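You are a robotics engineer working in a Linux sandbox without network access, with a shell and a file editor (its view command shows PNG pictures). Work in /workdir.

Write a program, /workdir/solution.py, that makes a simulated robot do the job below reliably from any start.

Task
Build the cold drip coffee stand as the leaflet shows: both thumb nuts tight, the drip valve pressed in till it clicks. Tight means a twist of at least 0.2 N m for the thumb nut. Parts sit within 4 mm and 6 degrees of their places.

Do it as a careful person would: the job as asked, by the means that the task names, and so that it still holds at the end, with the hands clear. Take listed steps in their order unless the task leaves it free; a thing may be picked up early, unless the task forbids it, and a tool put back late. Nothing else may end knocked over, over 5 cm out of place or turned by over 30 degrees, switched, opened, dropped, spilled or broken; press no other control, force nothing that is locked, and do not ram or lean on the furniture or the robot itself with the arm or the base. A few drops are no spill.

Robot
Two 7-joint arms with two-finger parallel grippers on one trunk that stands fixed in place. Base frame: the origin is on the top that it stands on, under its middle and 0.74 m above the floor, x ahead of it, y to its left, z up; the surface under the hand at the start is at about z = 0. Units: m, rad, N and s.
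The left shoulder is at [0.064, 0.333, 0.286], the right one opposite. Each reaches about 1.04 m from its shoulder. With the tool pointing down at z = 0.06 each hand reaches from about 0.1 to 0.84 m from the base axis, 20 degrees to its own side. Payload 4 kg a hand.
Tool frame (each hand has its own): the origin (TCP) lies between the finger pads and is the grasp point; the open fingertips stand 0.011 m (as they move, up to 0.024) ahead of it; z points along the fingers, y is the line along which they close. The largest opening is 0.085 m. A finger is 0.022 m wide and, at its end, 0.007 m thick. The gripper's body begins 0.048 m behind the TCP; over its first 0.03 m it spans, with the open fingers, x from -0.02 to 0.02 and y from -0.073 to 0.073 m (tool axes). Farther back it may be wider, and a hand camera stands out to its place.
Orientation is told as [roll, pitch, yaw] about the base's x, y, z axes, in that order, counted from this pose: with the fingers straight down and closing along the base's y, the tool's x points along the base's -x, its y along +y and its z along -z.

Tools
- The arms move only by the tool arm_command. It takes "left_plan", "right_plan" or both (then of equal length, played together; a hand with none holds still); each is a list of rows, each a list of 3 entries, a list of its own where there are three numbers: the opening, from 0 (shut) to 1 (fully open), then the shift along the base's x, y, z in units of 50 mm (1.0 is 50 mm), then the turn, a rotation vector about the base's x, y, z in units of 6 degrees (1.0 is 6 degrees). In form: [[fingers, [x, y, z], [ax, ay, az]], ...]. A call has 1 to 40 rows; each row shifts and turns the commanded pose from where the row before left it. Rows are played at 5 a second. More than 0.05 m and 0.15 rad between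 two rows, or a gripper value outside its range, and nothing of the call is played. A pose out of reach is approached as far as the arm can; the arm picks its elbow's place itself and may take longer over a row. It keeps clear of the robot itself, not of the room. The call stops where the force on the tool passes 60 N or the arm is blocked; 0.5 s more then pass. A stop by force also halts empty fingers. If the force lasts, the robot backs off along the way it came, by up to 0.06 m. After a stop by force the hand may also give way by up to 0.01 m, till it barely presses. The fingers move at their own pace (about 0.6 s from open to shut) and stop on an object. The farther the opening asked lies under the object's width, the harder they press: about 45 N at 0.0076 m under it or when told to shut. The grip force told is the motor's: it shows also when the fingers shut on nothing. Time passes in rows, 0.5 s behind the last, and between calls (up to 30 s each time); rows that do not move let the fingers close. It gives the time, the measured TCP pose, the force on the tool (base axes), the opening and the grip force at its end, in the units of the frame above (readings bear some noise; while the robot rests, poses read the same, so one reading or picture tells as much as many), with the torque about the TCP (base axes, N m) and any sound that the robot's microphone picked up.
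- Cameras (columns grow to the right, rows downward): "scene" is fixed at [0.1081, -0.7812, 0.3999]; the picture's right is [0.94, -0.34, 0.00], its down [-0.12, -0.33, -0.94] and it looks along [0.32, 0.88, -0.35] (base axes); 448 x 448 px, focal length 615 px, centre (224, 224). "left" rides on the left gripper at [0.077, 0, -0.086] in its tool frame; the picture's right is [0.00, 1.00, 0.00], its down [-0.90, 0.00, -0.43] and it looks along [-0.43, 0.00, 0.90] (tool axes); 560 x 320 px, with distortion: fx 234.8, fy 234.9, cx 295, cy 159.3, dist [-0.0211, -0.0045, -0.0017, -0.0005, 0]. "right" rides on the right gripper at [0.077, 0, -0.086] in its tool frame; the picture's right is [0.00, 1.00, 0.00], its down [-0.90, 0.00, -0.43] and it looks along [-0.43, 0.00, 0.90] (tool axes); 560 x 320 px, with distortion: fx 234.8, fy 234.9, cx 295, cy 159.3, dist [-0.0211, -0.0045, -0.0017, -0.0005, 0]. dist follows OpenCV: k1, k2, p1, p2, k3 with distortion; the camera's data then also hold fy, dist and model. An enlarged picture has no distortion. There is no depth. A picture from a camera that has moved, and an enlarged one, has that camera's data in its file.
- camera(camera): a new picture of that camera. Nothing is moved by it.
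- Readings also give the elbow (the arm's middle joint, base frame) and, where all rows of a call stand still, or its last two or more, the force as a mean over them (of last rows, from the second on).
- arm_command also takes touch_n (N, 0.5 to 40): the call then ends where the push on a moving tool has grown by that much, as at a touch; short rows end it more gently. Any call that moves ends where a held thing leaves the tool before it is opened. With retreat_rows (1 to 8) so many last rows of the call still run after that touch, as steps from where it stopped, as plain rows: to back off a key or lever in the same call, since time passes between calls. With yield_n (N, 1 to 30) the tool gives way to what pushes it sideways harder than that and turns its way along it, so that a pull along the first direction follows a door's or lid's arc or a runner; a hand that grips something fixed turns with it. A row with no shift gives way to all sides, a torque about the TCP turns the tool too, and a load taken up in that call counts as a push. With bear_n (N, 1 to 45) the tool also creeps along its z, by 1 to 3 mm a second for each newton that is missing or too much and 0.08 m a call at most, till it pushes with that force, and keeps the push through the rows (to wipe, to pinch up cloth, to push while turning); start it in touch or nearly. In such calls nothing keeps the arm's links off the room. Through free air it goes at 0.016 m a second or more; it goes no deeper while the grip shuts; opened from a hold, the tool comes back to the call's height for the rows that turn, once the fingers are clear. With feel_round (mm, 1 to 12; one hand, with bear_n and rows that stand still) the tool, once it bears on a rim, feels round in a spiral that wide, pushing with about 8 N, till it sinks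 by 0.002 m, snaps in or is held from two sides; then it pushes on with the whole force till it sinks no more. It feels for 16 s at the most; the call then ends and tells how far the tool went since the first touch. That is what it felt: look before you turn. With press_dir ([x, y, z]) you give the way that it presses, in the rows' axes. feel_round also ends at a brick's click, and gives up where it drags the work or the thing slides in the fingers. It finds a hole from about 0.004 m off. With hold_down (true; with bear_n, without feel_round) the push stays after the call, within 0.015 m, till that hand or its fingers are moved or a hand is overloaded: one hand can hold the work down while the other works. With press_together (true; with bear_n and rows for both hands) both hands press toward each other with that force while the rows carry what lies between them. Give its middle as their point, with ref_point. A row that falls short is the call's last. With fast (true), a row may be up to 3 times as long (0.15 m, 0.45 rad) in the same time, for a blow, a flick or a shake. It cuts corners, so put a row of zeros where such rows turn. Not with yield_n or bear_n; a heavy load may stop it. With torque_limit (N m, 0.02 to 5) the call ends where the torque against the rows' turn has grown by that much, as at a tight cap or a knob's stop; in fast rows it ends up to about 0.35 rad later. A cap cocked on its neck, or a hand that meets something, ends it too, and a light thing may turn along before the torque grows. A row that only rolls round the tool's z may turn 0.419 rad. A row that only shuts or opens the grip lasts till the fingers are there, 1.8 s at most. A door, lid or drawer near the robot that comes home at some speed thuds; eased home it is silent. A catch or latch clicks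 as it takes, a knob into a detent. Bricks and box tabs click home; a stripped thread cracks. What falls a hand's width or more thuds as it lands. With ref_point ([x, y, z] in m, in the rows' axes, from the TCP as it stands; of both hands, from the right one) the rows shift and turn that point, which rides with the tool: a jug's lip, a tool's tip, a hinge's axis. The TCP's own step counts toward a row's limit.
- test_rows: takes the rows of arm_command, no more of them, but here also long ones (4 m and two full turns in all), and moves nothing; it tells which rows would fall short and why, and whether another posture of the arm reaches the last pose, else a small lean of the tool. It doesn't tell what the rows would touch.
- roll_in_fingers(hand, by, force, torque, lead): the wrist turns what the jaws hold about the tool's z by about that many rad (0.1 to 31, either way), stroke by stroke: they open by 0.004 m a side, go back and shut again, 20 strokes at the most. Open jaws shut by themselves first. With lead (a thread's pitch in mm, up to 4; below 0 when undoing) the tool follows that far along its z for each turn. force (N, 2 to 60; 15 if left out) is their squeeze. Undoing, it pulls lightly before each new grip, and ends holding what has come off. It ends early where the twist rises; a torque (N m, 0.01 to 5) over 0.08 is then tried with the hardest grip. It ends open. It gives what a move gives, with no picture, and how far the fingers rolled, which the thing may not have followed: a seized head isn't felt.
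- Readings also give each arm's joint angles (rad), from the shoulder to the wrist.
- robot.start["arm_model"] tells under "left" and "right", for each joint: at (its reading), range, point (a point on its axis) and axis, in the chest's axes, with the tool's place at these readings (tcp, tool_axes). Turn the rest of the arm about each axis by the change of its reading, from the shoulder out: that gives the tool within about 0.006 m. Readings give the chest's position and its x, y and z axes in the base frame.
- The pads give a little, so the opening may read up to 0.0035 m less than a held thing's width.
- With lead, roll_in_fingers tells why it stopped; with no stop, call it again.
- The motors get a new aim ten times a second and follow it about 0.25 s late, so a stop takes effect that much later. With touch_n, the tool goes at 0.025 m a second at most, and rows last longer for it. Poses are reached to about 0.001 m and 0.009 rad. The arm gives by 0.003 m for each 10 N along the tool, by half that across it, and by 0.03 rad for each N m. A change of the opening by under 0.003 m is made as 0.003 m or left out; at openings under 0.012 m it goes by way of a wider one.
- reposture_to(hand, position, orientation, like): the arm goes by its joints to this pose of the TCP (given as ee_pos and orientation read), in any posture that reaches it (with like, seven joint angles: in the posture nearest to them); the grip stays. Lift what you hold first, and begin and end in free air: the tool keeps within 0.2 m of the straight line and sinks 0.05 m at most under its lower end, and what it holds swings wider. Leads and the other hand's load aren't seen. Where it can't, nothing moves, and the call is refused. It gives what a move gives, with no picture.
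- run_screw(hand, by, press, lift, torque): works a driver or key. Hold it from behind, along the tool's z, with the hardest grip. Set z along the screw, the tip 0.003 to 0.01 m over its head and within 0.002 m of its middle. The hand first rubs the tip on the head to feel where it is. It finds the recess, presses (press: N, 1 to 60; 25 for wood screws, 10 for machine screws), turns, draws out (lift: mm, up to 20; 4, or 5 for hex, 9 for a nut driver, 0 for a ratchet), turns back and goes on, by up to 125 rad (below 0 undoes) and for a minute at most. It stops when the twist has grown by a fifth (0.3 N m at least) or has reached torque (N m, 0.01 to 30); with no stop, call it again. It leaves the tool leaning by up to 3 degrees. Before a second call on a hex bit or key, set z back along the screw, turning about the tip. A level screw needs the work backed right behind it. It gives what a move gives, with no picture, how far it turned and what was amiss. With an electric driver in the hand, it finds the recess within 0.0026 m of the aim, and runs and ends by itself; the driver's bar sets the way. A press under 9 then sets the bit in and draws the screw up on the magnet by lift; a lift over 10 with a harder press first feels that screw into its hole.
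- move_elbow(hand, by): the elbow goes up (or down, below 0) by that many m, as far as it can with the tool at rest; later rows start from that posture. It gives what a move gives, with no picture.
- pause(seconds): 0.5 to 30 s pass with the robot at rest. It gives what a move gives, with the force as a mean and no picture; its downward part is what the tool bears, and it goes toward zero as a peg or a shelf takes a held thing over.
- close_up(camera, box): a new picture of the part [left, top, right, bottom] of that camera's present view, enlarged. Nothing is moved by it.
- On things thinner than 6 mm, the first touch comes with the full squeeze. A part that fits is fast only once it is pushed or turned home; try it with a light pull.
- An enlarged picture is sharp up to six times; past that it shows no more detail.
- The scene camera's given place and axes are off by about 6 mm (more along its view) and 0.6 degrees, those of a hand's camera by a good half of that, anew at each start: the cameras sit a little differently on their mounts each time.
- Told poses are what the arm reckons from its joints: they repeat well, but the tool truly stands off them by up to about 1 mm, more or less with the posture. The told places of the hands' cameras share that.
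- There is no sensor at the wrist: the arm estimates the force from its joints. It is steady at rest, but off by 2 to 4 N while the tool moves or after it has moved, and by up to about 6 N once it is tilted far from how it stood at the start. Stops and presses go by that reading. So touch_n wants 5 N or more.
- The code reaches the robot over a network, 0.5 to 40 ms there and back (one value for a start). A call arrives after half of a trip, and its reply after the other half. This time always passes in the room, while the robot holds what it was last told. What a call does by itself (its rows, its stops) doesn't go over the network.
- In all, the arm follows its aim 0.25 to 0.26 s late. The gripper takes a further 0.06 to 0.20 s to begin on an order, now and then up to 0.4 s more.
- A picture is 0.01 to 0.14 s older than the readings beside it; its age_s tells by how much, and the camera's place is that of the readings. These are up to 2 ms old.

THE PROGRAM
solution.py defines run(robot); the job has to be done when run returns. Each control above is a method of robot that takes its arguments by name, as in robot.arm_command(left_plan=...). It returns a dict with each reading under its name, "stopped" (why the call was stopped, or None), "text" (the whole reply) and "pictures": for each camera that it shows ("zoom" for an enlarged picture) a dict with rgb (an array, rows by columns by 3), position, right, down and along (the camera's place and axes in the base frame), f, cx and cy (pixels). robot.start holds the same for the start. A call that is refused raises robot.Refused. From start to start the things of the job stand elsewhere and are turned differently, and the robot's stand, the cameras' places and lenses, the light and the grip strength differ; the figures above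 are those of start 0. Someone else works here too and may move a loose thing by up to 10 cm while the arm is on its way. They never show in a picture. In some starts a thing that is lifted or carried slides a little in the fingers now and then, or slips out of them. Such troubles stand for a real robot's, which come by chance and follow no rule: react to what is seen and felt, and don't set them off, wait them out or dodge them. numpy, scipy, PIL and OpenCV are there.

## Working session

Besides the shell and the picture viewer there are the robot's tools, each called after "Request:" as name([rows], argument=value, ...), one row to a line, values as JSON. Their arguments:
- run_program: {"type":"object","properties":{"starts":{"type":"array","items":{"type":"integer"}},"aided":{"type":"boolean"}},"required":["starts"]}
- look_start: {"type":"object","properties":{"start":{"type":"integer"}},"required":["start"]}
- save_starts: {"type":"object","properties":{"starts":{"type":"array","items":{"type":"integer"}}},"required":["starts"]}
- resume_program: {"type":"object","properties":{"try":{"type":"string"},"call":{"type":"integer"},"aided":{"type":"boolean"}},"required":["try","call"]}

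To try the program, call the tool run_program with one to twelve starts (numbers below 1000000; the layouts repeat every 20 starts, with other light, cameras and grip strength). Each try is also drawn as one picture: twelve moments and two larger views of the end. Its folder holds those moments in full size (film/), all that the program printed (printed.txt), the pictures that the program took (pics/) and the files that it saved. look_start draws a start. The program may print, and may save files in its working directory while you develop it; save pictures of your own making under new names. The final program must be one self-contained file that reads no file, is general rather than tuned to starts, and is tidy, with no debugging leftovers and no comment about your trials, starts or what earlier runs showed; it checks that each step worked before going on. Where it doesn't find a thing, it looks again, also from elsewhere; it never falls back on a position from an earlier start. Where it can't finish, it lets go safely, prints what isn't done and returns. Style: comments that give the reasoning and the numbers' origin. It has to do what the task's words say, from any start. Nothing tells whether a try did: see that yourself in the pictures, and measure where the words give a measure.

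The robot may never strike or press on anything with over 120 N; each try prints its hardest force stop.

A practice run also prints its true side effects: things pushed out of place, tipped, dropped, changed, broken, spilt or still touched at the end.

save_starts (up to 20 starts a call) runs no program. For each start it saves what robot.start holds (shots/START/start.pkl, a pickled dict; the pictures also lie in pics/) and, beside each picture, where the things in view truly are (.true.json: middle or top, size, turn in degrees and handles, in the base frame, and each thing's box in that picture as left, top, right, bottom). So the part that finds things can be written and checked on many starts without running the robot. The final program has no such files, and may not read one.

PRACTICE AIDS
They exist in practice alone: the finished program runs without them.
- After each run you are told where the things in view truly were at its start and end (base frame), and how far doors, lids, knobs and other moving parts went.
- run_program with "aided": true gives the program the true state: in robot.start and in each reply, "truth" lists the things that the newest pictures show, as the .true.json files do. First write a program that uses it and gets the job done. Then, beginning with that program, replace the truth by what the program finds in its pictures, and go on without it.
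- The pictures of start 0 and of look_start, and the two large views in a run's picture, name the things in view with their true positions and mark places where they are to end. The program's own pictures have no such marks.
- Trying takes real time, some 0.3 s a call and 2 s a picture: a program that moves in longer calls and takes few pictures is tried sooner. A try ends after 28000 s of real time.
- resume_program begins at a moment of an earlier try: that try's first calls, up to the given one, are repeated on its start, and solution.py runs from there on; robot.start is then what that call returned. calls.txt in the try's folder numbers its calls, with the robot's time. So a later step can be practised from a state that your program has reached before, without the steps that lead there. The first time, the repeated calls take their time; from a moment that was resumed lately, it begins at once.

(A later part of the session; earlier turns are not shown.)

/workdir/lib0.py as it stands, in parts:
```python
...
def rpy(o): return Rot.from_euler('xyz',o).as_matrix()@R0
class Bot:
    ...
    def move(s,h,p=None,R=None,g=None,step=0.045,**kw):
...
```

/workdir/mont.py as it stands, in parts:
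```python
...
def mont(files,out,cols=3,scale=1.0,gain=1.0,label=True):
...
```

View /workdir/tmp/m.png

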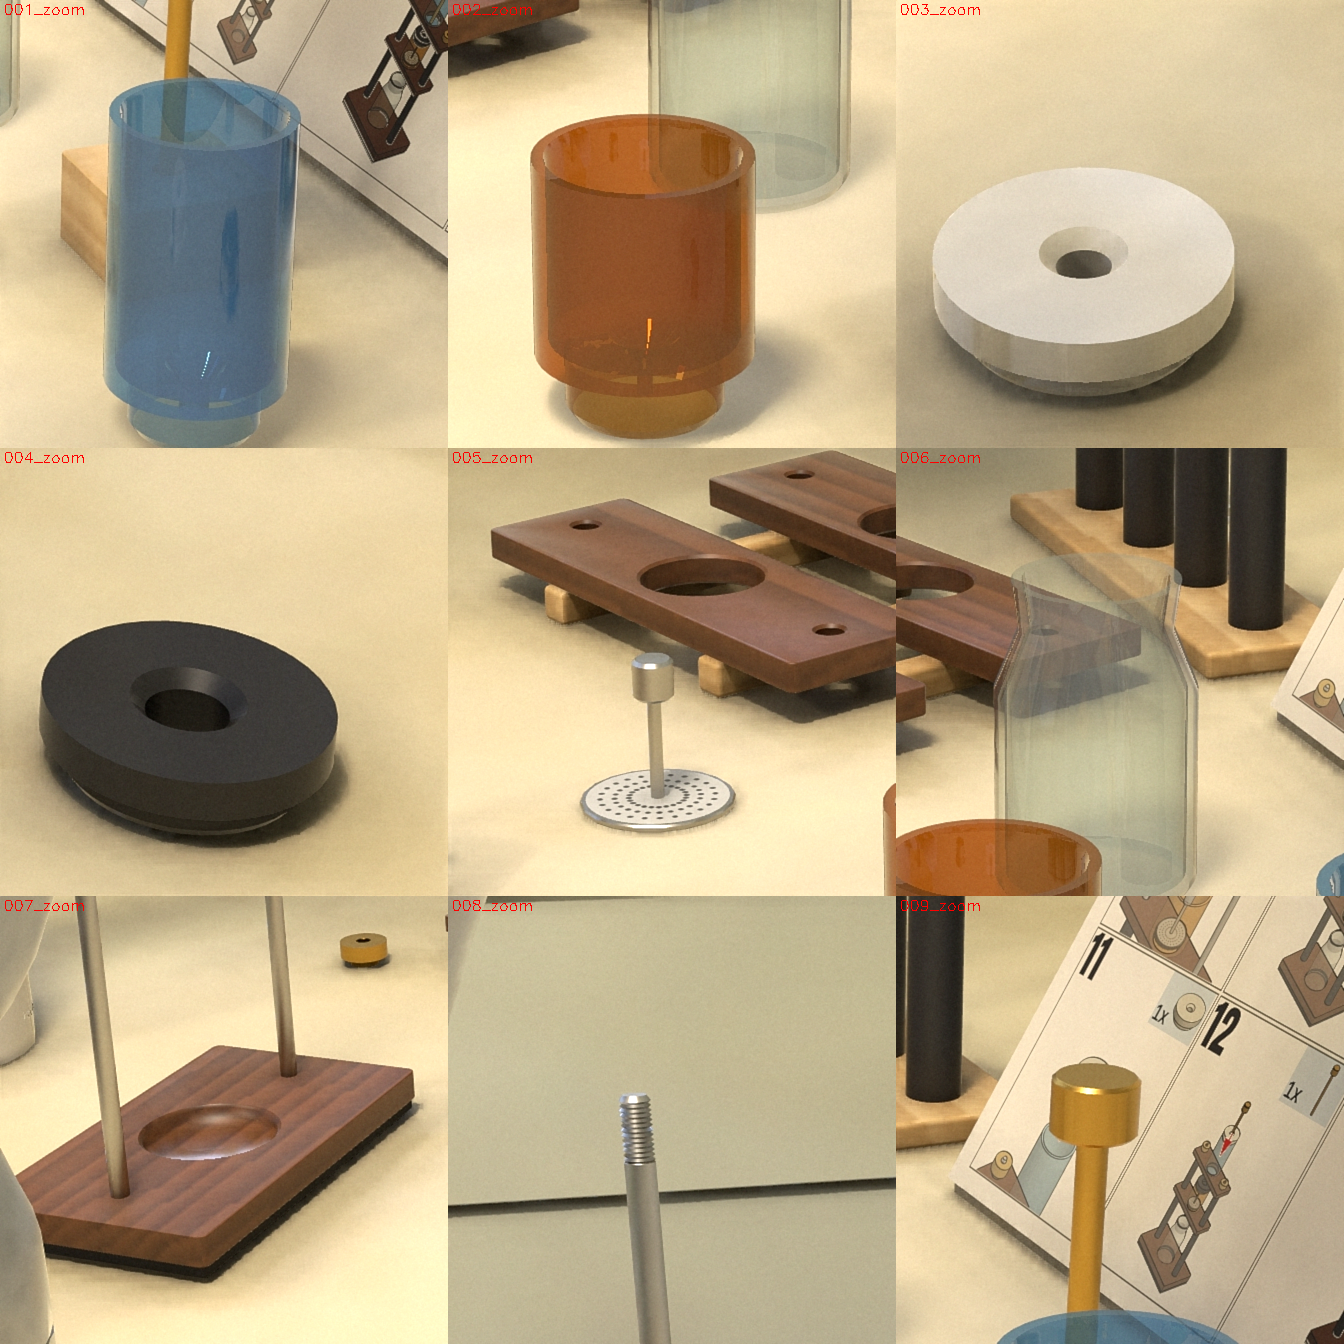

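View /workdir/tmp/m2.png

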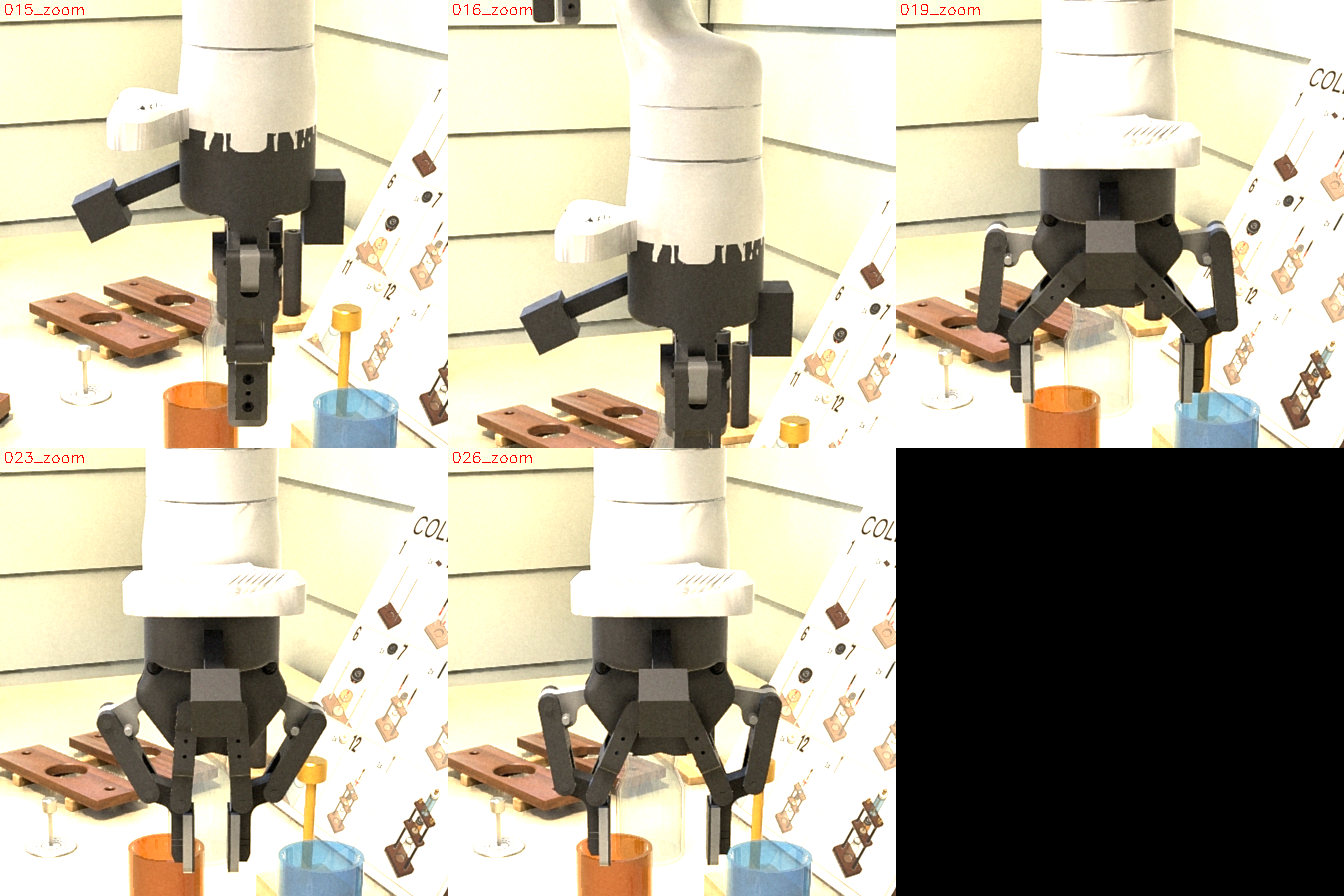

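```bash
cd /workdir; cat > meas.py <<'E'
import json,cv2,numpy as np
def load(f):
    j=json.load(open(f[:-4]+'.json')); j={k:(np.array(v) if isinstance(v,list) else v) for k,v in j.items()}
    j['rgb']=cv2.imread(f)[...,::-1]; return j
def proj(p,X):
    d=np.array(X)-p['position']; z=d@p['along']
    return np.stack([p['cx']+p['f']*(d@p['right'])/z, p['cy']+p['f']*(d@p['down'])/z],-1)
def rect(p,O,a,b,ar,br,k=4,gain=1.5,step=10):
    """picture resampled in plane O + a*u + b*v ; mm ranges; k px per mm"""
    u=np.arange(ar[0],ar[1],1/k); v=np.arange(br[1],br[0],-1/k)
    X=np.array(O)+u[None,:,None]*1e-3*np.array(a)+v[:,None,None]*1e-3*np.array(b)
    uv=proj(p,X).astype(np.float32)-0.5
    im=cv2.remap(np.ascontiguousarray(p['rgb'][...,::-1]),uv[...,0],uv[...,1],cv2.INTER_CUBIC)
    im=np.clip(255*(im/255.*gain)**0.7,0,255).astype(np.uint8)
    o=im.copy()
    for x in range(int(np.ceil(ar[0]/step)*step),ar[1],step):
        c=int((x-ar[0])*k); cv2.line(o,(c,0),(c,len(v)),(0,0,255) if x==0 else (255,100,0),1); cv2.putText(im,str(x),(c+1,10),0,0.35,(0,0,255),1);cv2.putText(o,str(x),(c+1,10),0,0.35,(0,0,255),1)
    for y in range(int(np.ceil(br[0]/step)*step),br[1],step):
        c=int((br[1]-y)*k); cv2.line(o,(0,c),(len(u),c),(0,0,255) if y==0 else (255,100,0),1); cv2.putText(im,str(y),(0,c-1),0,0.35,(0,0,255),1); cv2.putText(o,str(y),(0,c-1),0,0.35,(0,0,255),1)
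    return cv2.addWeighted(im,0.6,o,0.4,0)
E
python3 -c "
from meas import *; from mont import mont
a=np.array([np.cos(-.345),np.sin(-.345),0])
ims=[rect(load(f'runs/005_start0/pics/{n}_zoom.png'),[0.36,-0.15,0.14],a,[0,0,1],(-110,90),(-30,220),k=3.5) for n in ('015','019','023','026')]
mont(ims,'tmp/m.png',2)
"
```

```text
(no output)
```

View /workdir/tmp/m.png

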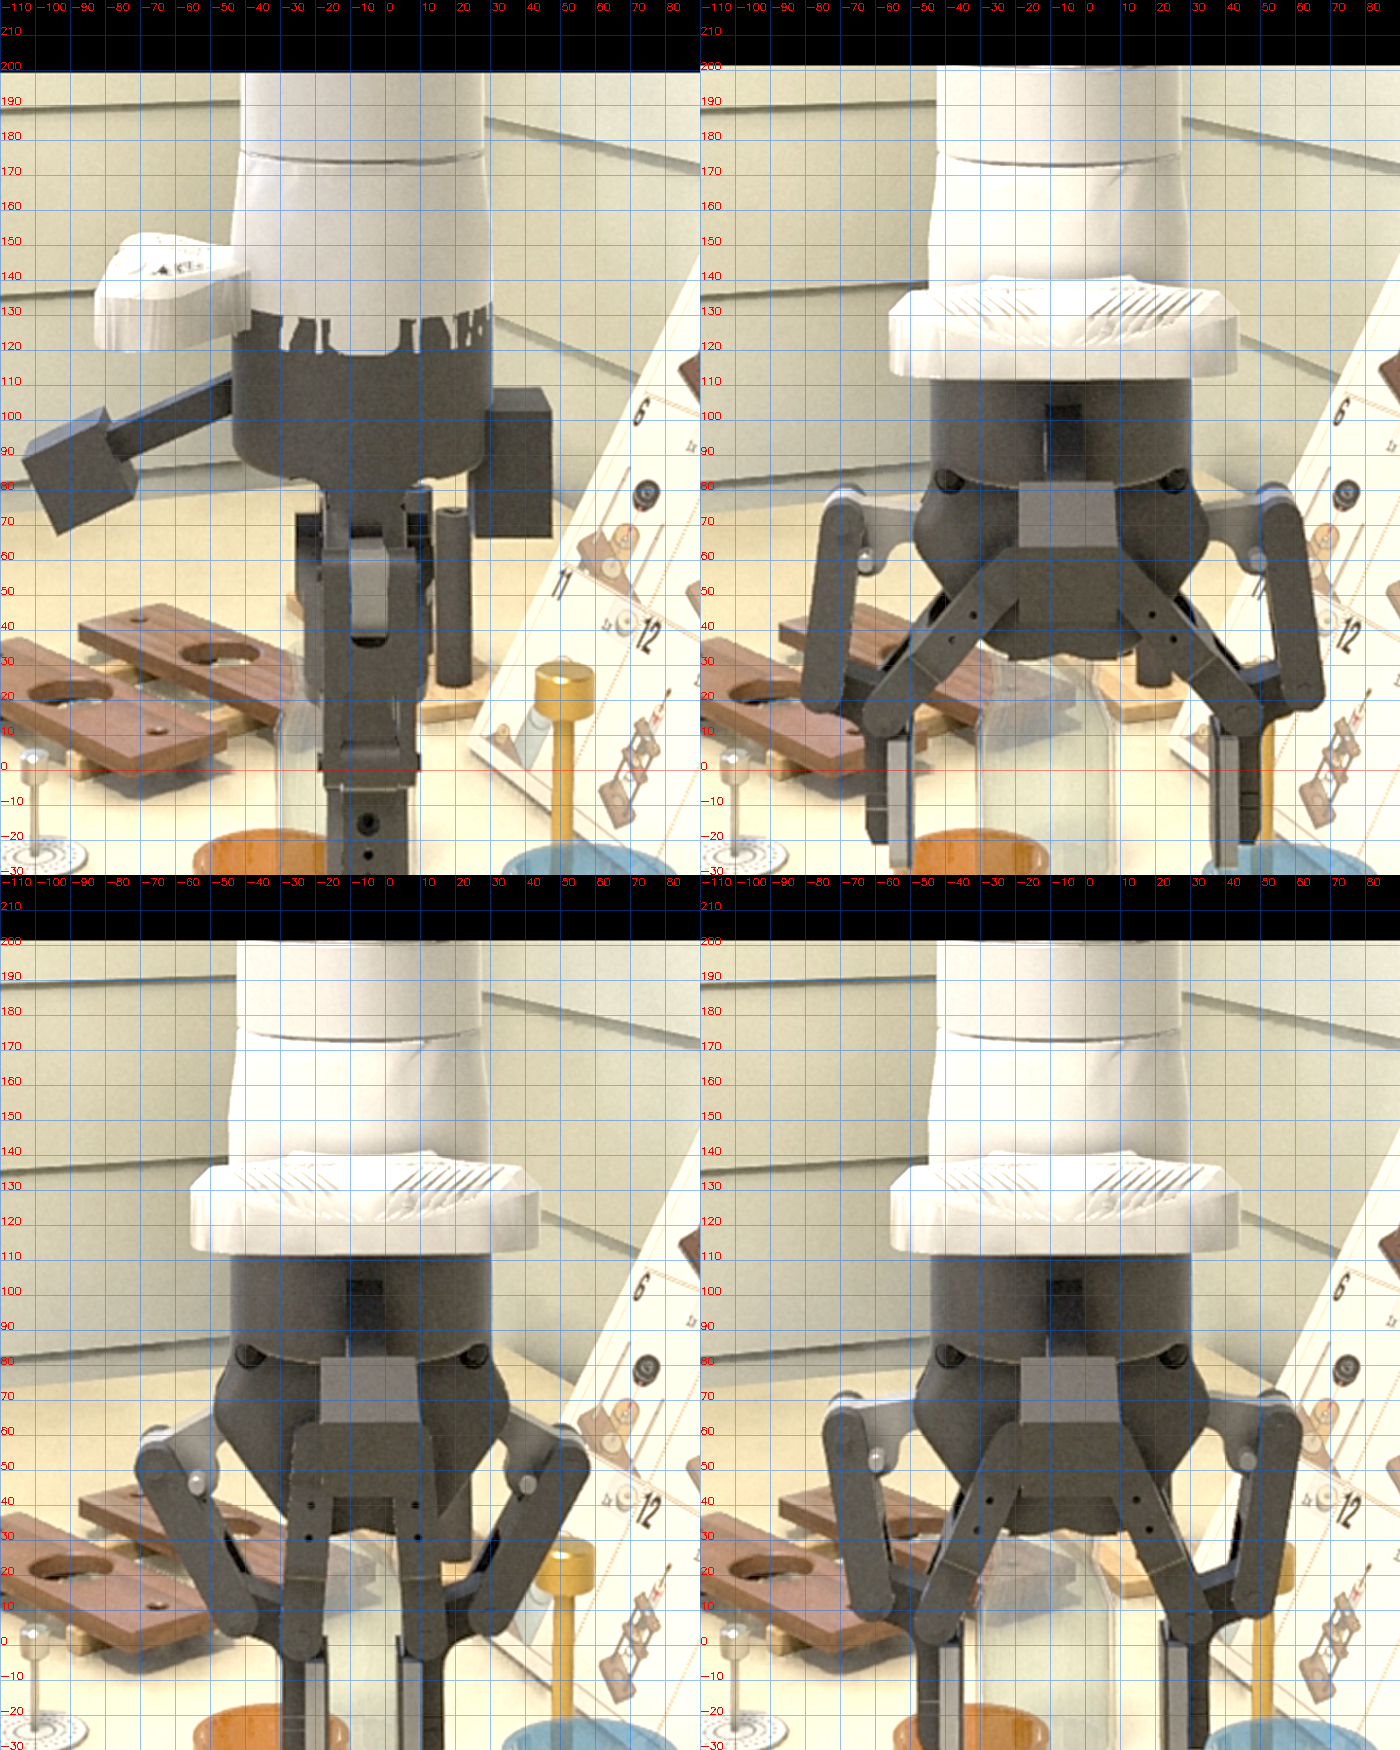

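```bash
cd /workdir; cat > tmp/fk.py <<'E'
import pickle,numpy as np
from scipy.spatial.transform import Rotation as Rot
np.set_printoptions(precision=4,suppress=True,linewidth=150)
for s in (0,1,7):
  st=pickle.load(open(f'shots/{s}/start.pkl','rb'))
  for h in ('left','right'):
    m=st['arm_model'][h]; R=np.eye(3); t=np.zeros(3); P=[];A=[]
    for p,a,q in zip(m['point'],m['axis'],m['at']):
        p=R@np.array(p)+t; a=R@np.array(a); P.append(p);A.append(a)
        Q=Rot.from_rotvec(-q*a/np.linalg.norm(a)).as_matrix(); R=Q@R; t=Q@(t-p)+p
    print(s,h); print(np.hstack([np.array(P)+st['chest position'],np.array(A)])); print('tcp',R@m['tcp']+t+st['chest position'],(R@np.array(m['tool_axes']).T).T.ravel())
E
python3 tmp/fk.py | head -40
cat lib0.py > solution.py; cat >> solution.py <<'E'
def run(robot):
    b=Bot(robot); log=[]
    def go(h,p,yaw,tilt):
        r=b.move(h,p,rpy([0,-np.radians(tilt),np.radians(yaw)]))
        print(h,p,yaw,tilt,'err',np.round(np.array(r[h+'_ee_pos'])-p,4),np.round(Rot.from_matrix(rpy(r[h+'_orientation'])@b.R[h].T).as_rotvec(),4),'q',r[h+'_joint angles'],'el',r[h+'_elbow'],r['clock'],r['stopped'],r.get(h+" joints allow a turn about the tool's z of"))
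        extra=[l for l in r['text'].split('\n') if not l.startswith(('left','right','chest','clock'))]
        if extra: print(extra)
    go('left',[0.35,0.45,0.4],0,0)
    go('right',[0.4,-0.3,0.36],0,0)
    for y in (-30,-60,-120,-180,-240,-300,-340,-380,-300,-180,-60,0,30,60,120): go('right',[0.4,-0.3,0.36],y,0)
    print(robot.test_rows(right_plan=[[1,[0,0,4],[0,0,0]],[1,[0,6,0],[0,0,-20]],[1,[4,0,0],[0,0,0]]]))
    print(robot.test_rows(right_plan=[[1,[0,0,-1],[0,0,0]]]))
    r=robot.reposture_to(hand='right',position=[0.4,-0.3,0.36],orientation=[0,0,3.14],like=[0,0.3,0,1.4,0,1.4,0]); print(r['text'])
    b.p['right']=np.array(r['right_ee_pos']); b.R['right']=rpy(r['right_orientation'])
    go('right',[0.4,0.1,0.36],180,0)
    go('right',[0.15,0.1,0.36],180,0)
    go('right',[0.15,0.1,0.46],180,0)
    go('right',[0.3,-0.3,0.4],180,0)
    go('right',[0.2,-0.4,0.3],180,30)
    go('right',[0.2,-0.4,0.06],180,30)
    go('right',[0.2,-0.4,0.4],180,30)
    go('right',[0.4,0.0,0.46],100,30)
    go('right',[0.4,0.0,0.46],45,45)
    go('right',[0.4,-0.3,0.36],180,0)
E
```

```text
0 left
[[ 0.06    0.3301  0.1575  0.      0.     -1.    ]
 [ 0.06    0.3355  0.2858  0.0001  1.      0.    ]
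 [ 0.06    0.3418  0.4962  0.      0.      1.    ]
 [ 0.06    0.3354  0.7066  0.      0.9999  0.    ]
 [ 0.06    0.3291  0.9151  0.0001 -0.      1.    ]
 [ 0.06    0.3289  1.021  -0.      1.     -0.    ]
 [ 0.06    0.3287  1.1885 -0.      0.      1.    ]]
tcp [0.06   0.3287 1.3305] [-1.     -0.0001 -0.      0.0001 -1.      0.     -0.      0.      1.    ]
0 right
[[ 0.06   -0.3299  0.1575  0.      0.      1.    ]
 [ 0.06   -0.3352  0.2858  0.      1.      0.    ]
 [ 0.06   -0.3417  0.4962  0.0001  0.     -1.    ]
 [ 0.06   -0.3353  0.7065 -0.      1.      0.    ]
 [ 0.06   -0.3289  0.915  -0.0001 -0.     -1.    ]
 [ 0.0599 -0.3287  1.0209 -0.      1.     -0.    ]
 [ 0.0598 -0.3286  1.1884 -0.0001 -0.0001 -1.    ]]
tcp [ 0.0598 -0.3285  1.3304] [-1.     -0.0001  0.0001  0.0001 -1.      0.0001  0.0001  0.0001  1.    ]
1 left
[[ 0.0601  0.3303  0.1574  0.      0.     -1.    ]
 [ 0.0601  0.3356  0.2857 -0.      1.      0.    ]
 [ 0.0601  0.3421  0.4961 -0.0001  0.      1.    ]
 [ 0.0601  0.3357  0.7065 -0.0001  1.     -0.0001]
 [ 0.06    0.3293  0.9149 -0.0002  0.0001  1.    ]
 [ 0.0599  0.3291  1.0208 -0.0001  1.     -0.0001]
 [ 0.0598  0.329   1.1883 -0.0002  0.      1.    ]]
tcp [0.0597 0.3289 1.3303] [-1.     -0.0001 -0.0002  0.0001 -1.      0.     -0.0002  0.      1.    ]
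1 right
[[ 0.0601 -0.3297  0.1574  0.      0.      1.    ]
 [ 0.0601 -0.335   0.2857  0.      1.      0.    ]
 [ 0.0601 -0.3414  0.4961  0.0001 -0.     -1.    ]
 [ 0.0601 -0.3351  0.7065 -0.      1.      0.0001]
 [ 0.0601 -0.3287  0.9149  0.0001  0.     -1.    ]
 [ 0.06   -0.3286  1.0209  0.0001  1.      0.0001]
 [ 0.06   -0.3284  1.1884  0.0002  0.0001 -1.    ]]
tcp [ 0.0599 -0.3285  1.3304] [-1.      0.0002 -0.0002 -0.0002 -1.     -0.0001 -0.0002 -0.0001  1.    ]
7 left
[[ 0.0601  0.3297  0.1575  0.      0.     -1.    ]
 [ 0.0601  0.335   0.2858 -0.      1.      0.    ]
 [ 0.0601  0.3414  0.4962  0.     -0.      1.    ]
```

Request:
run_program(starts=[0])

```text
start 0: the program ran to its end; ended at 75 s after 30 calls; force stops 0; side effects: none; picture: runs/006_start0/film.png
truly, at the start (base frame, m): stand base middle [0.176, 0.121, 0.132], turned -128.0 degrees; long sleeve middle [0.587, 0.453, 0.07], turned -90.0 degrees; short sleeve middle [0.586, 0.353, 0.053], turned -90.0 degrees; stand shelf middle [0.395, 0.323, 0.017], turned -70.0 degrees; long sleeve middle [0.586, 0.403, 0.07], turned -90.0 degrees; short sleeve middle [0.586, 0.303, 0.053], turned -90.0 degrees; stand shelf middle [0.48, 0.353, 0.017], turned -70.0 degrees; coffee jug middle [0.462, 0.129, 0.046], turned 176.0 degrees; grounds cup middle [0.384, -0.002, 0.034], turned 121.0 degrees; water tank middle [0.445, -0.126, 0.051], turned 133.0 degrees; steel filter middle [0.345, 0.188, 0.023], turned 168.0 degrees; cup lid middle [0.465, -0.277, 0.008], turned 30.0 degrees; tank lid middle [0.294, -0.246, 0.008], turned -179.0 degrees; thumb nut middle [0.291, 0.389, 0.007], turned 1.0 degrees; thumb nut middle [0.33, 0.615, 0.007], turned 122.0 degrees; drip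 valve middle [0.488, -0.019, 0.066], turned -90.0 degrees
truly, at the end (base frame, m): stand base middle [0.176, 0.121, 0.132], turned -128.0 degrees; long sleeve middle [0.587, 0.453, 0.07], turned -90.0 degrees; short sleeve middle [0.586, 0.353, 0.053], turned -90.0 degrees; stand shelf middle [0.395, 0.323, 0.017], turned -70.0 degrees; long sleeve middle [0.586, 0.403, 0.07], turned -90.0 degrees; short sleeve middle [0.586, 0.303, 0.053], turned -90.0 degrees; stand shelf middle [0.48, 0.353, 0.017], turned -70.0 degrees; coffee jug middle [0.462, 0.129, 0.046], turned 176.0 degrees; grounds cup middle [0.384, -0.002, 0.034], turned 121.0 degrees; water tank middle [0.445, -0.126, 0.051], turned 133.0 degrees; steel filter middle [0.345, 0.188, 0.023], turned 168.0 degrees; cup lid middle [0.465, -0.277, 0.008], turned 30.0 degrees; tank lid middle [0.294, -0.246, 0.008], turned -179.0 degrees; thumb nut middle [0.291, 0.389, 0.007], turned 1.0 degrees; thumb nut middle [0.33, 0.615, 0.007], turned 122.0 degrees; drip valve middle [0.488, -0.019, 0.066], turned -90.0 degrees
ue: [0.08, 0.14, -0.06]
left_gripper_width: 0.0852
left_finger_force: 0.1
left_joint angles: [1.279, 0.152, 1.922, 1.593, -0.143, 1.599, -2.498]
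left_elbow: [0.093, 0.267, 0.7009]
right_ee_pos: [0.3999, -0.2998, 0.3598]
right_orientation: [-0.002, 0.0, 3.14]
right_wrist_force: [0.0, -2.7, -2.5]
right_ft_torque: [0.34, 0.14, -0.21]
right_gripper_width: 0.0852
right_finger_force: 0.1
right_joint angles: [0.007, 0.072, -0.082, 1.616, 0.003, 1.456, -0.091]
right_elbow: [0.0899, -0.335, 0.706]
chest position: [-0.0, 0.0001, 0.2858]
chest axes: [[1.0, 0.0, 0.0], [0.0, 1.0, 0.0], [0.0, 0.0, 1.0]]
right [0.4, 0.1, 0.36] 180 0 err [0.0001 0.0003 0.001 ] [-0.002   0.     -0.0036] q [0.775, 0.616, -0.295, 0.85, 0.171, 1.696, -1.0] el [0.2373, -0.1651, 0.6299] 53.9 None [2.269, -4.363]
right [0.15, 0.1, 0.36] 180 0 err [ 0.0011 -0.0007  0.    ] [-0.002   0.002  -0.0036] q [1.103, 0.33, -0.375, 1.314, 0.117, 1.522, -1.47] el [0.1259, -0.2131, 0.6851] 56.4 None [1.745, -5.236]
right [0.15, 0.1, 0.46] 180 0 err [ 0.0004 -0.0003 -0.0003] [ 0.001   0.002  -0.0036] q [1.147, 0.354, -0.372, 0.956, 0.129, 1.85, -1.464] el [0.1239, -0.2009, 0.6809] 57.5 None [1.745, -4.887]
right [0.3, -0.3, 0.4] 180 0 err [ 0.0003 -0.0004 -0.0008] [-0.002   0.002  -0.0036] q [0.456, -0.187, 0.26, 1.723, 0.049, 1.6, -0.202] el [-0.0061, -0.3691, 0.7001] 60.2 None [2.967, -4.363]
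right [0.2, -0.4, 0.3] 180 30 err [-0.0003 -0.0002 -0.0005] [ 0.0035  0.0034 -0.0046] q [0.267, 0.044, 0.536, 1.991, 0.11, 1.625, 0.25] el [0.083, -0.33, 0.706] 61.6 None [3.316, -2.793]
right [0.2, -0.4, 0.06] 180 30 err [ 0.     -0.0003 -0.0004] [-0.      0.0034  0.0004] q [0.105, 0.628, 0.463, 2.34, -0.138, 0.737, 0.475] el [0.3091, -0.31, 0.6252] 63.5 None [5.061, -4.538]
right [0.2, -0.4, 0.4] 180 30 err [-0.0003 -0.0001  0.0004] [ 0.     -0.0066  0.0006] q [0.29, -0.045, 0.504, 1.73, 0.136, 1.958, 0.229] el [0.046, -0.341, 0.7059] 65.6 None [3.142, -2.793]
right [0.4, 0.0, 0.46] 100 30 err [ 0.      0.0009 -0.0003] [-0.005   0.0018  0.0052] q [0.757, 0.237, 0.424, 1.243, -0.607, 1.585, -1.778] el [0.138, -0.265, 0.6941] 68.3 None [1.396, -4.887]
right [0.4, 0.0, 0.46] 45 45 err [0.0012 0.0004 0.0002] [-0.001   0.001   0.0016] q [0.665, -0.134, -0.072, 1.78, -0.068, 0.714, -3.06] el [0.018, -0.3689, 0.7028] 70.6 None [0.0, -6.283]
right [0.4, -0.3, 0.36] 180 0 err [ 0.0007 -0.0006 -0.0007] [0.002  0.004  0.0026] q [0.632, 0.068, 0.602, 1.63, -0.04, 1.459, -0.024] el [0.09, -0.316, 0.705] 75.2 None [2.967, -2.967]
```

```bash
cd /workdir; cat runs/006_start0/printed.txt
```

```text
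left [0.35, 0.45, 0.4] 0 0 err [-0.0002  0.0003  0.0001] [-0.002 -0.005 -0.002] q [1.286, 0.152, 1.932, 1.593, -0.147, 1.599, -2.494] el [0.0931, 0.2669, 0.701] 1.6 None [5.585, -1.396]
right [0.4, -0.3, 0.36] 0 0 err [-0.0005 -0.0005  0.    ] [ 0.003 -0.002  0.002] q [-0.147, 0.075, -0.246, 1.613, 0.014, 1.454, 3.044] el [0.089, -0.3401, 0.706] 3.5 None [6.109, 0.0]
right [0.4, -0.3, 0.36] -30 0 err [-0.0003  0.      0.0001] [-0.001  -0.0017 -0.0004] q [-0.117, 0.075, -0.22, 1.613, 0.017, 1.456, 2.515] el [0.0889, -0.339, 0.7059] 4.8 None [5.585, -0.524]
right [0.4, -0.3, 0.36] -60 0 err [-0.0003 -0.0002  0.    ] [-0.0027  0.0007  0.0002] q [-0.091, 0.075, -0.192, 1.611, 0.016, 1.457, 1.991] el [0.0899, -0.338, 0.705] 6.2 None [5.061, -1.047]
right [0.4, -0.3, 0.36] -120 0 err [ 0.0001 -0.0002  0.0007] [-0.0017  0.001  -0.0056] q [-0.04, 0.075, -0.138, 1.609, 0.012, 1.461, 0.944] el [0.09, -0.337, 0.7049] 8.3 None [4.014, -2.094]
right [0.4, -0.3, 0.36] -180 0 err [-0.0003  0.0001  0.    ] [ 0.002  -0.     -0.0016] q [0.007, 0.072, -0.082, 1.614, 0.003, 1.457, -0.091] el [0.0891, -0.3351, 0.7061] 10.4 None [2.967, -3.142]
right [0.4, -0.3, 0.36] -240 0 err [-0.0003 -0.0002  0.0004] [ 0.0025 -0.0043 -0.0034] q [0.052, 0.066, -0.031, 1.618, 0.0, 1.454, -1.134] el [0.088, -0.3339, 0.7059] 12.6 None [1.92, -4.189]
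right [0.4, -0.3, 0.36] -300 0 err [-0.0002  0.0001 -0.0003] [ 0.0025 -0.0037  0.0018] q [0.098, 0.066, 0.016, 1.62, -0.003, 1.452, -2.173] el [0.0881, -0.333, 0.706] 14.8 None [0.873, -5.236]
right [0.4, -0.3, 0.36] -340 0 err [-0.0002  0.      0.0003] [-0.0024 -0.0051  0.0019] q [0.127, 0.065, 0.045, 1.621, -0.002, 1.452, -2.873] el [0.088, -0.3319, 0.7059] 16.4 None [0.175, -5.934]
right [0.4, -0.3, 0.36] -380 0 err [-0.0001 -0.0004 -0.0001] [ 0.0021 -0.0029  0.0001] q [1.201, 0.639, 1.967, 1.646, -0.595, 1.74, -2.754] el [0.1659, -0.097, 0.6201] 21.6 None [0.524, -6.283]
right [0.4, -0.3, 0.36] -300 0 err [ 0.     -0.0002  0.0001] [ 0.0048 -0.0016  0.0048] q [1.351, 0.278, 1.635, 1.646, -0.283, 1.517, -1.785] el [0.0981, -0.214, 0.689] 24.2 None [1.92, -5.061]
right [0.4, -0.3, 0.36] -180 0 err [-0.0006 -0.0002  0.    ] [-0.      0.002   0.0016] q [1.07, 0.086, 1.093, 1.641, -0.077, 1.464, 0.033] el [0.0882, -0.298, 0.7051] 27.7 None [4.014, -2.967]
right [0.4, -0.3, 0.36] -60 0 err [ 0.0001 -0.0002 -0.0001] [0.0017 0.001  0.0052] q [0.894, 0.072, 0.887, 1.637, -0.058, 1.459, 2.1] el [0.088, -0.3069, 0.705] 31.3 None [6.109, -0.873]
right [0.4, -0.3, 0.36] 0 0 err [-0.0004 -0.0001  0.0004] [-0.004 -0.002 -0.002] q [-0.993, 0.469, -1.632, 1.59, 0.473, 1.583, 2.501] el [0.151, -0.4921, 0.6642] 37.8 None [5.934, -1.047]
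right [0.4, -0.3, 0.36] 30 0 err [-0.0002  0.0004  0.0002] [ 0.0035 -0.0061  0.0054] q [-0.956, 0.604, -1.778, 1.595, 0.593, 1.662, 2.871] el [0.1839, -0.5292, 0.636] 39.1 None [6.283, -0.524]
right [0.4, -0.3, 0.36] 60 0 err [ 0.     -0.0001  0.0005] [ 0.0017 -0.001   0.0038] q [-0.78, 0.887, -2.056, 1.592, 0.82, 1.925, 3.065] el [0.279, -0.567, 0.556] 40.5 None [6.283, 0.0]
right [0.4, -0.3, 0.36] 120 0 err [-0.001   0.0004 -0.0005] [ 0.0041  0.0013 -0.9114] q [-0.691, 0.995, -2.178, 1.599, 0.89, 2.049, 3.061] el [0.32, -0.5651, 0.5188] 41.5 None [6.283, 0.0]
{'stopped': None, 'text': 'right hand would fall short: row 1, 2, 3 (row 1: joint 6, 7 at its end (1 is at the shoulder); short by 0.197 m and 0.0 rad; no clear posture reaches the last pose from here)', 'right hand would fall short': 'row 1, 2, 3 (row 1: joint 6, 7 at its end (1 is at the shoulder); short by 0.197 m and 0.0 rad; no clear posture reaches the last pose from here)', 'pictures': {}}
{'stopped': None, 'text': 'every row is in reach', 'every row is in reach': '', 'pictures': {}}
clock: 51.3
left_ee_pos: [0.3495, 0.4502, 0.3999]
left_orientation: [0.0, -0.002, -0.002]
left_wrist_force: [0.3, -0.1, 0.9]
left_ft_torque: [0.08, 0.14, -0.06]
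left_gripper_width: 0.0852
left_finger_force: 0.1
left_joint angles: [1.279, 0.152, 1.922, 1.593, -0.143, 1.599, -2.498]
left_elbow: [0.093, 0.267, 0.7009]
right_ee_pos: [0.3999, -0.2998, 0.3598]
right_orientation: [-0.002, 0.0, 3.14]
right_wrist_force: [0.0, -2.7, -2.5]
right_ft_torque: [0.34, 0.14, -0.21]
right_gripper_width: 0.0852
right_finger_force: 0.1
right_joint angles: [0.007, 0.072, -0.082, 1.616, 0.003, 1.456, -0.091]
right_elbow: [0.0899, -0.335, 0.706]
chest position: [-0.0, 0.0001, 0.2858]
chest axes: [[1.0, 0.0, 0.0], [0.0, 1.0, 0.0], [0.0, 0.0, 1.0]]
right [0.4, 0.1, 0.36] 180 0 err [0.0001 0.0003 0.001 ] [-0.002   0.     -0.0036] q [0.775, 0.616, -0.295, 0.85, 0.171, 1.696, -1.0] el [0.2373, -0.1651, 0.6299] 53.9 None [2.269, -4.363]
right [0.15, 0.1, 0.36] 180 0 err [ 0.0011 -0.0007  0.    ] [-0.002   0.002  -0.0036] q [1.103, 0.33, -0.375, 1.314, 0.117, 1.522, -1.47] el [0.1259, -0.2131, 0.6851] 56.4 None [1.745, -5.236]
right [0.15, 0.1, 0.46] 180 0 err [ 0.0004 -0.0003 -0.0003] [ 0.001   0.002  -0.0036] q [1.147, 0.354, -0.372, 0.956, 0.129, 1.85, -1.464] el [0.1239, -0.2009, 0.6809] 57.5 None [1.745, -4.887]
right [0.3, -0.3, 0.4] 180 0 err [ 0.0003 -0.0004 -0.0008] [-0.002   0.002  -0.0036] q [0.456, -0.187, 0.26, 1.723, 0.049, 1.6, -0.202] el [-0.0061, -0.3691, 0.7001] 60.2 None [2.967, -4.363]
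right [0.2, -0.4, 0.3] 180 30 err [-0.0003 -0.0002 -0.0005] [ 0.0035  0.0034 -0.0046] q [0.267, 0.044, 0.536, 1.991, 0.11, 1.625, 0.25] el [0.083, -0.33, 0.706] 61.6 None [3.316, -2.793]
right [0.2, -0.4, 0.06] 180 30 err [ 0.     -0.0003 -0.0004] [-0.      0.0034  0.0004] q [0.105, 0.628, 0.463, 2.34, -0.138, 0.737, 0.475] el [0.3091, -0.31, 0.6252] 63.5 None [5.061, -4.538]
right [0.2, -0.4, 0.4] 180 30 err [-0.0003 -0.0001  0.0004] [ 0.     -0.0066  0.0006] q [0.29, -0.045, 0.504, 1.73, 0.136, 1.958, 0.229] el [0.046, -0.341, 0.7059] 65.6 None [3.142, -2.793]
right [0.4, 0.0, 0.46] 100 30 err [ 0.      0.0009 -0.0003] [-0.005   0.0018  0.0052] q [0.757, 0.237, 0.424, 1.243, -0.607, 1.585, -1.778] el [0.138, -0.265, 0.6941] 68.3 None [1.396, -4.887]
right [0.4, 0.0, 0.46] 45 45 err [0.0012 0.0004 0.0002] [-0.001   0.001   0.0016] q [0.665, -0.134, -0.072, 1.78, -0.068, 0.714, -3.06] el [0.018, -0.3689, 0.7028] 70.6 None [0.0, -6.283]
right [0.4, -0.3, 0.36] 180 0 err [ 0.0007 -0.0006 -0.0007] [0.002  0.004  0.0026] q [0.632, 0.068, 0.602, 1.63, -0.04, 1.459, -0.024] el [0.09, -0.316, 0.705] 75.2 None [2.967, -2.967]
```

```bash
cd /workdir; python3 -c "
from meas import *; from mont import mont
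L=[('001',[0.445,-0.126],(-45,35),(-25,105)),('002',[0.384,-0.002],(-45,35),(-25,75)),('003',[0.294,-0.246],(-45,35),(-30,20)),('004',[0.465,-0.277],(-45,35),(-30,20)),('005',[0.345,0.188],(-45,35),(-30,40)),('006',[0.462,0.129],(-45,35),(-25,95)),('008',[0.176+0.07*0.616,0.121+0.07*0.788],(-45,35),(200,270)),('009',[0.488,-0.019],(-45,35),(60,130))]
ims=[]
for n,c,ar,br in L:
    p=load(f'runs/005_start0/pics/{n}_zoom.png'); d=np.array(c)-p['position'][:2]; d/=np.linalg.norm(d)
    ims.append(rect(p,c+[0],[d[1],-d[0],0],[0,0,1],ar,br,k=6,gain=1.2,step=5))
mont([ims[i] for i in (0,1,5)],'tmp/m.png',3)
mont([ims[i] for i in (2,3,4,6,7)],'tmp/m2.png',3)
"
```

```text
(no output)
```

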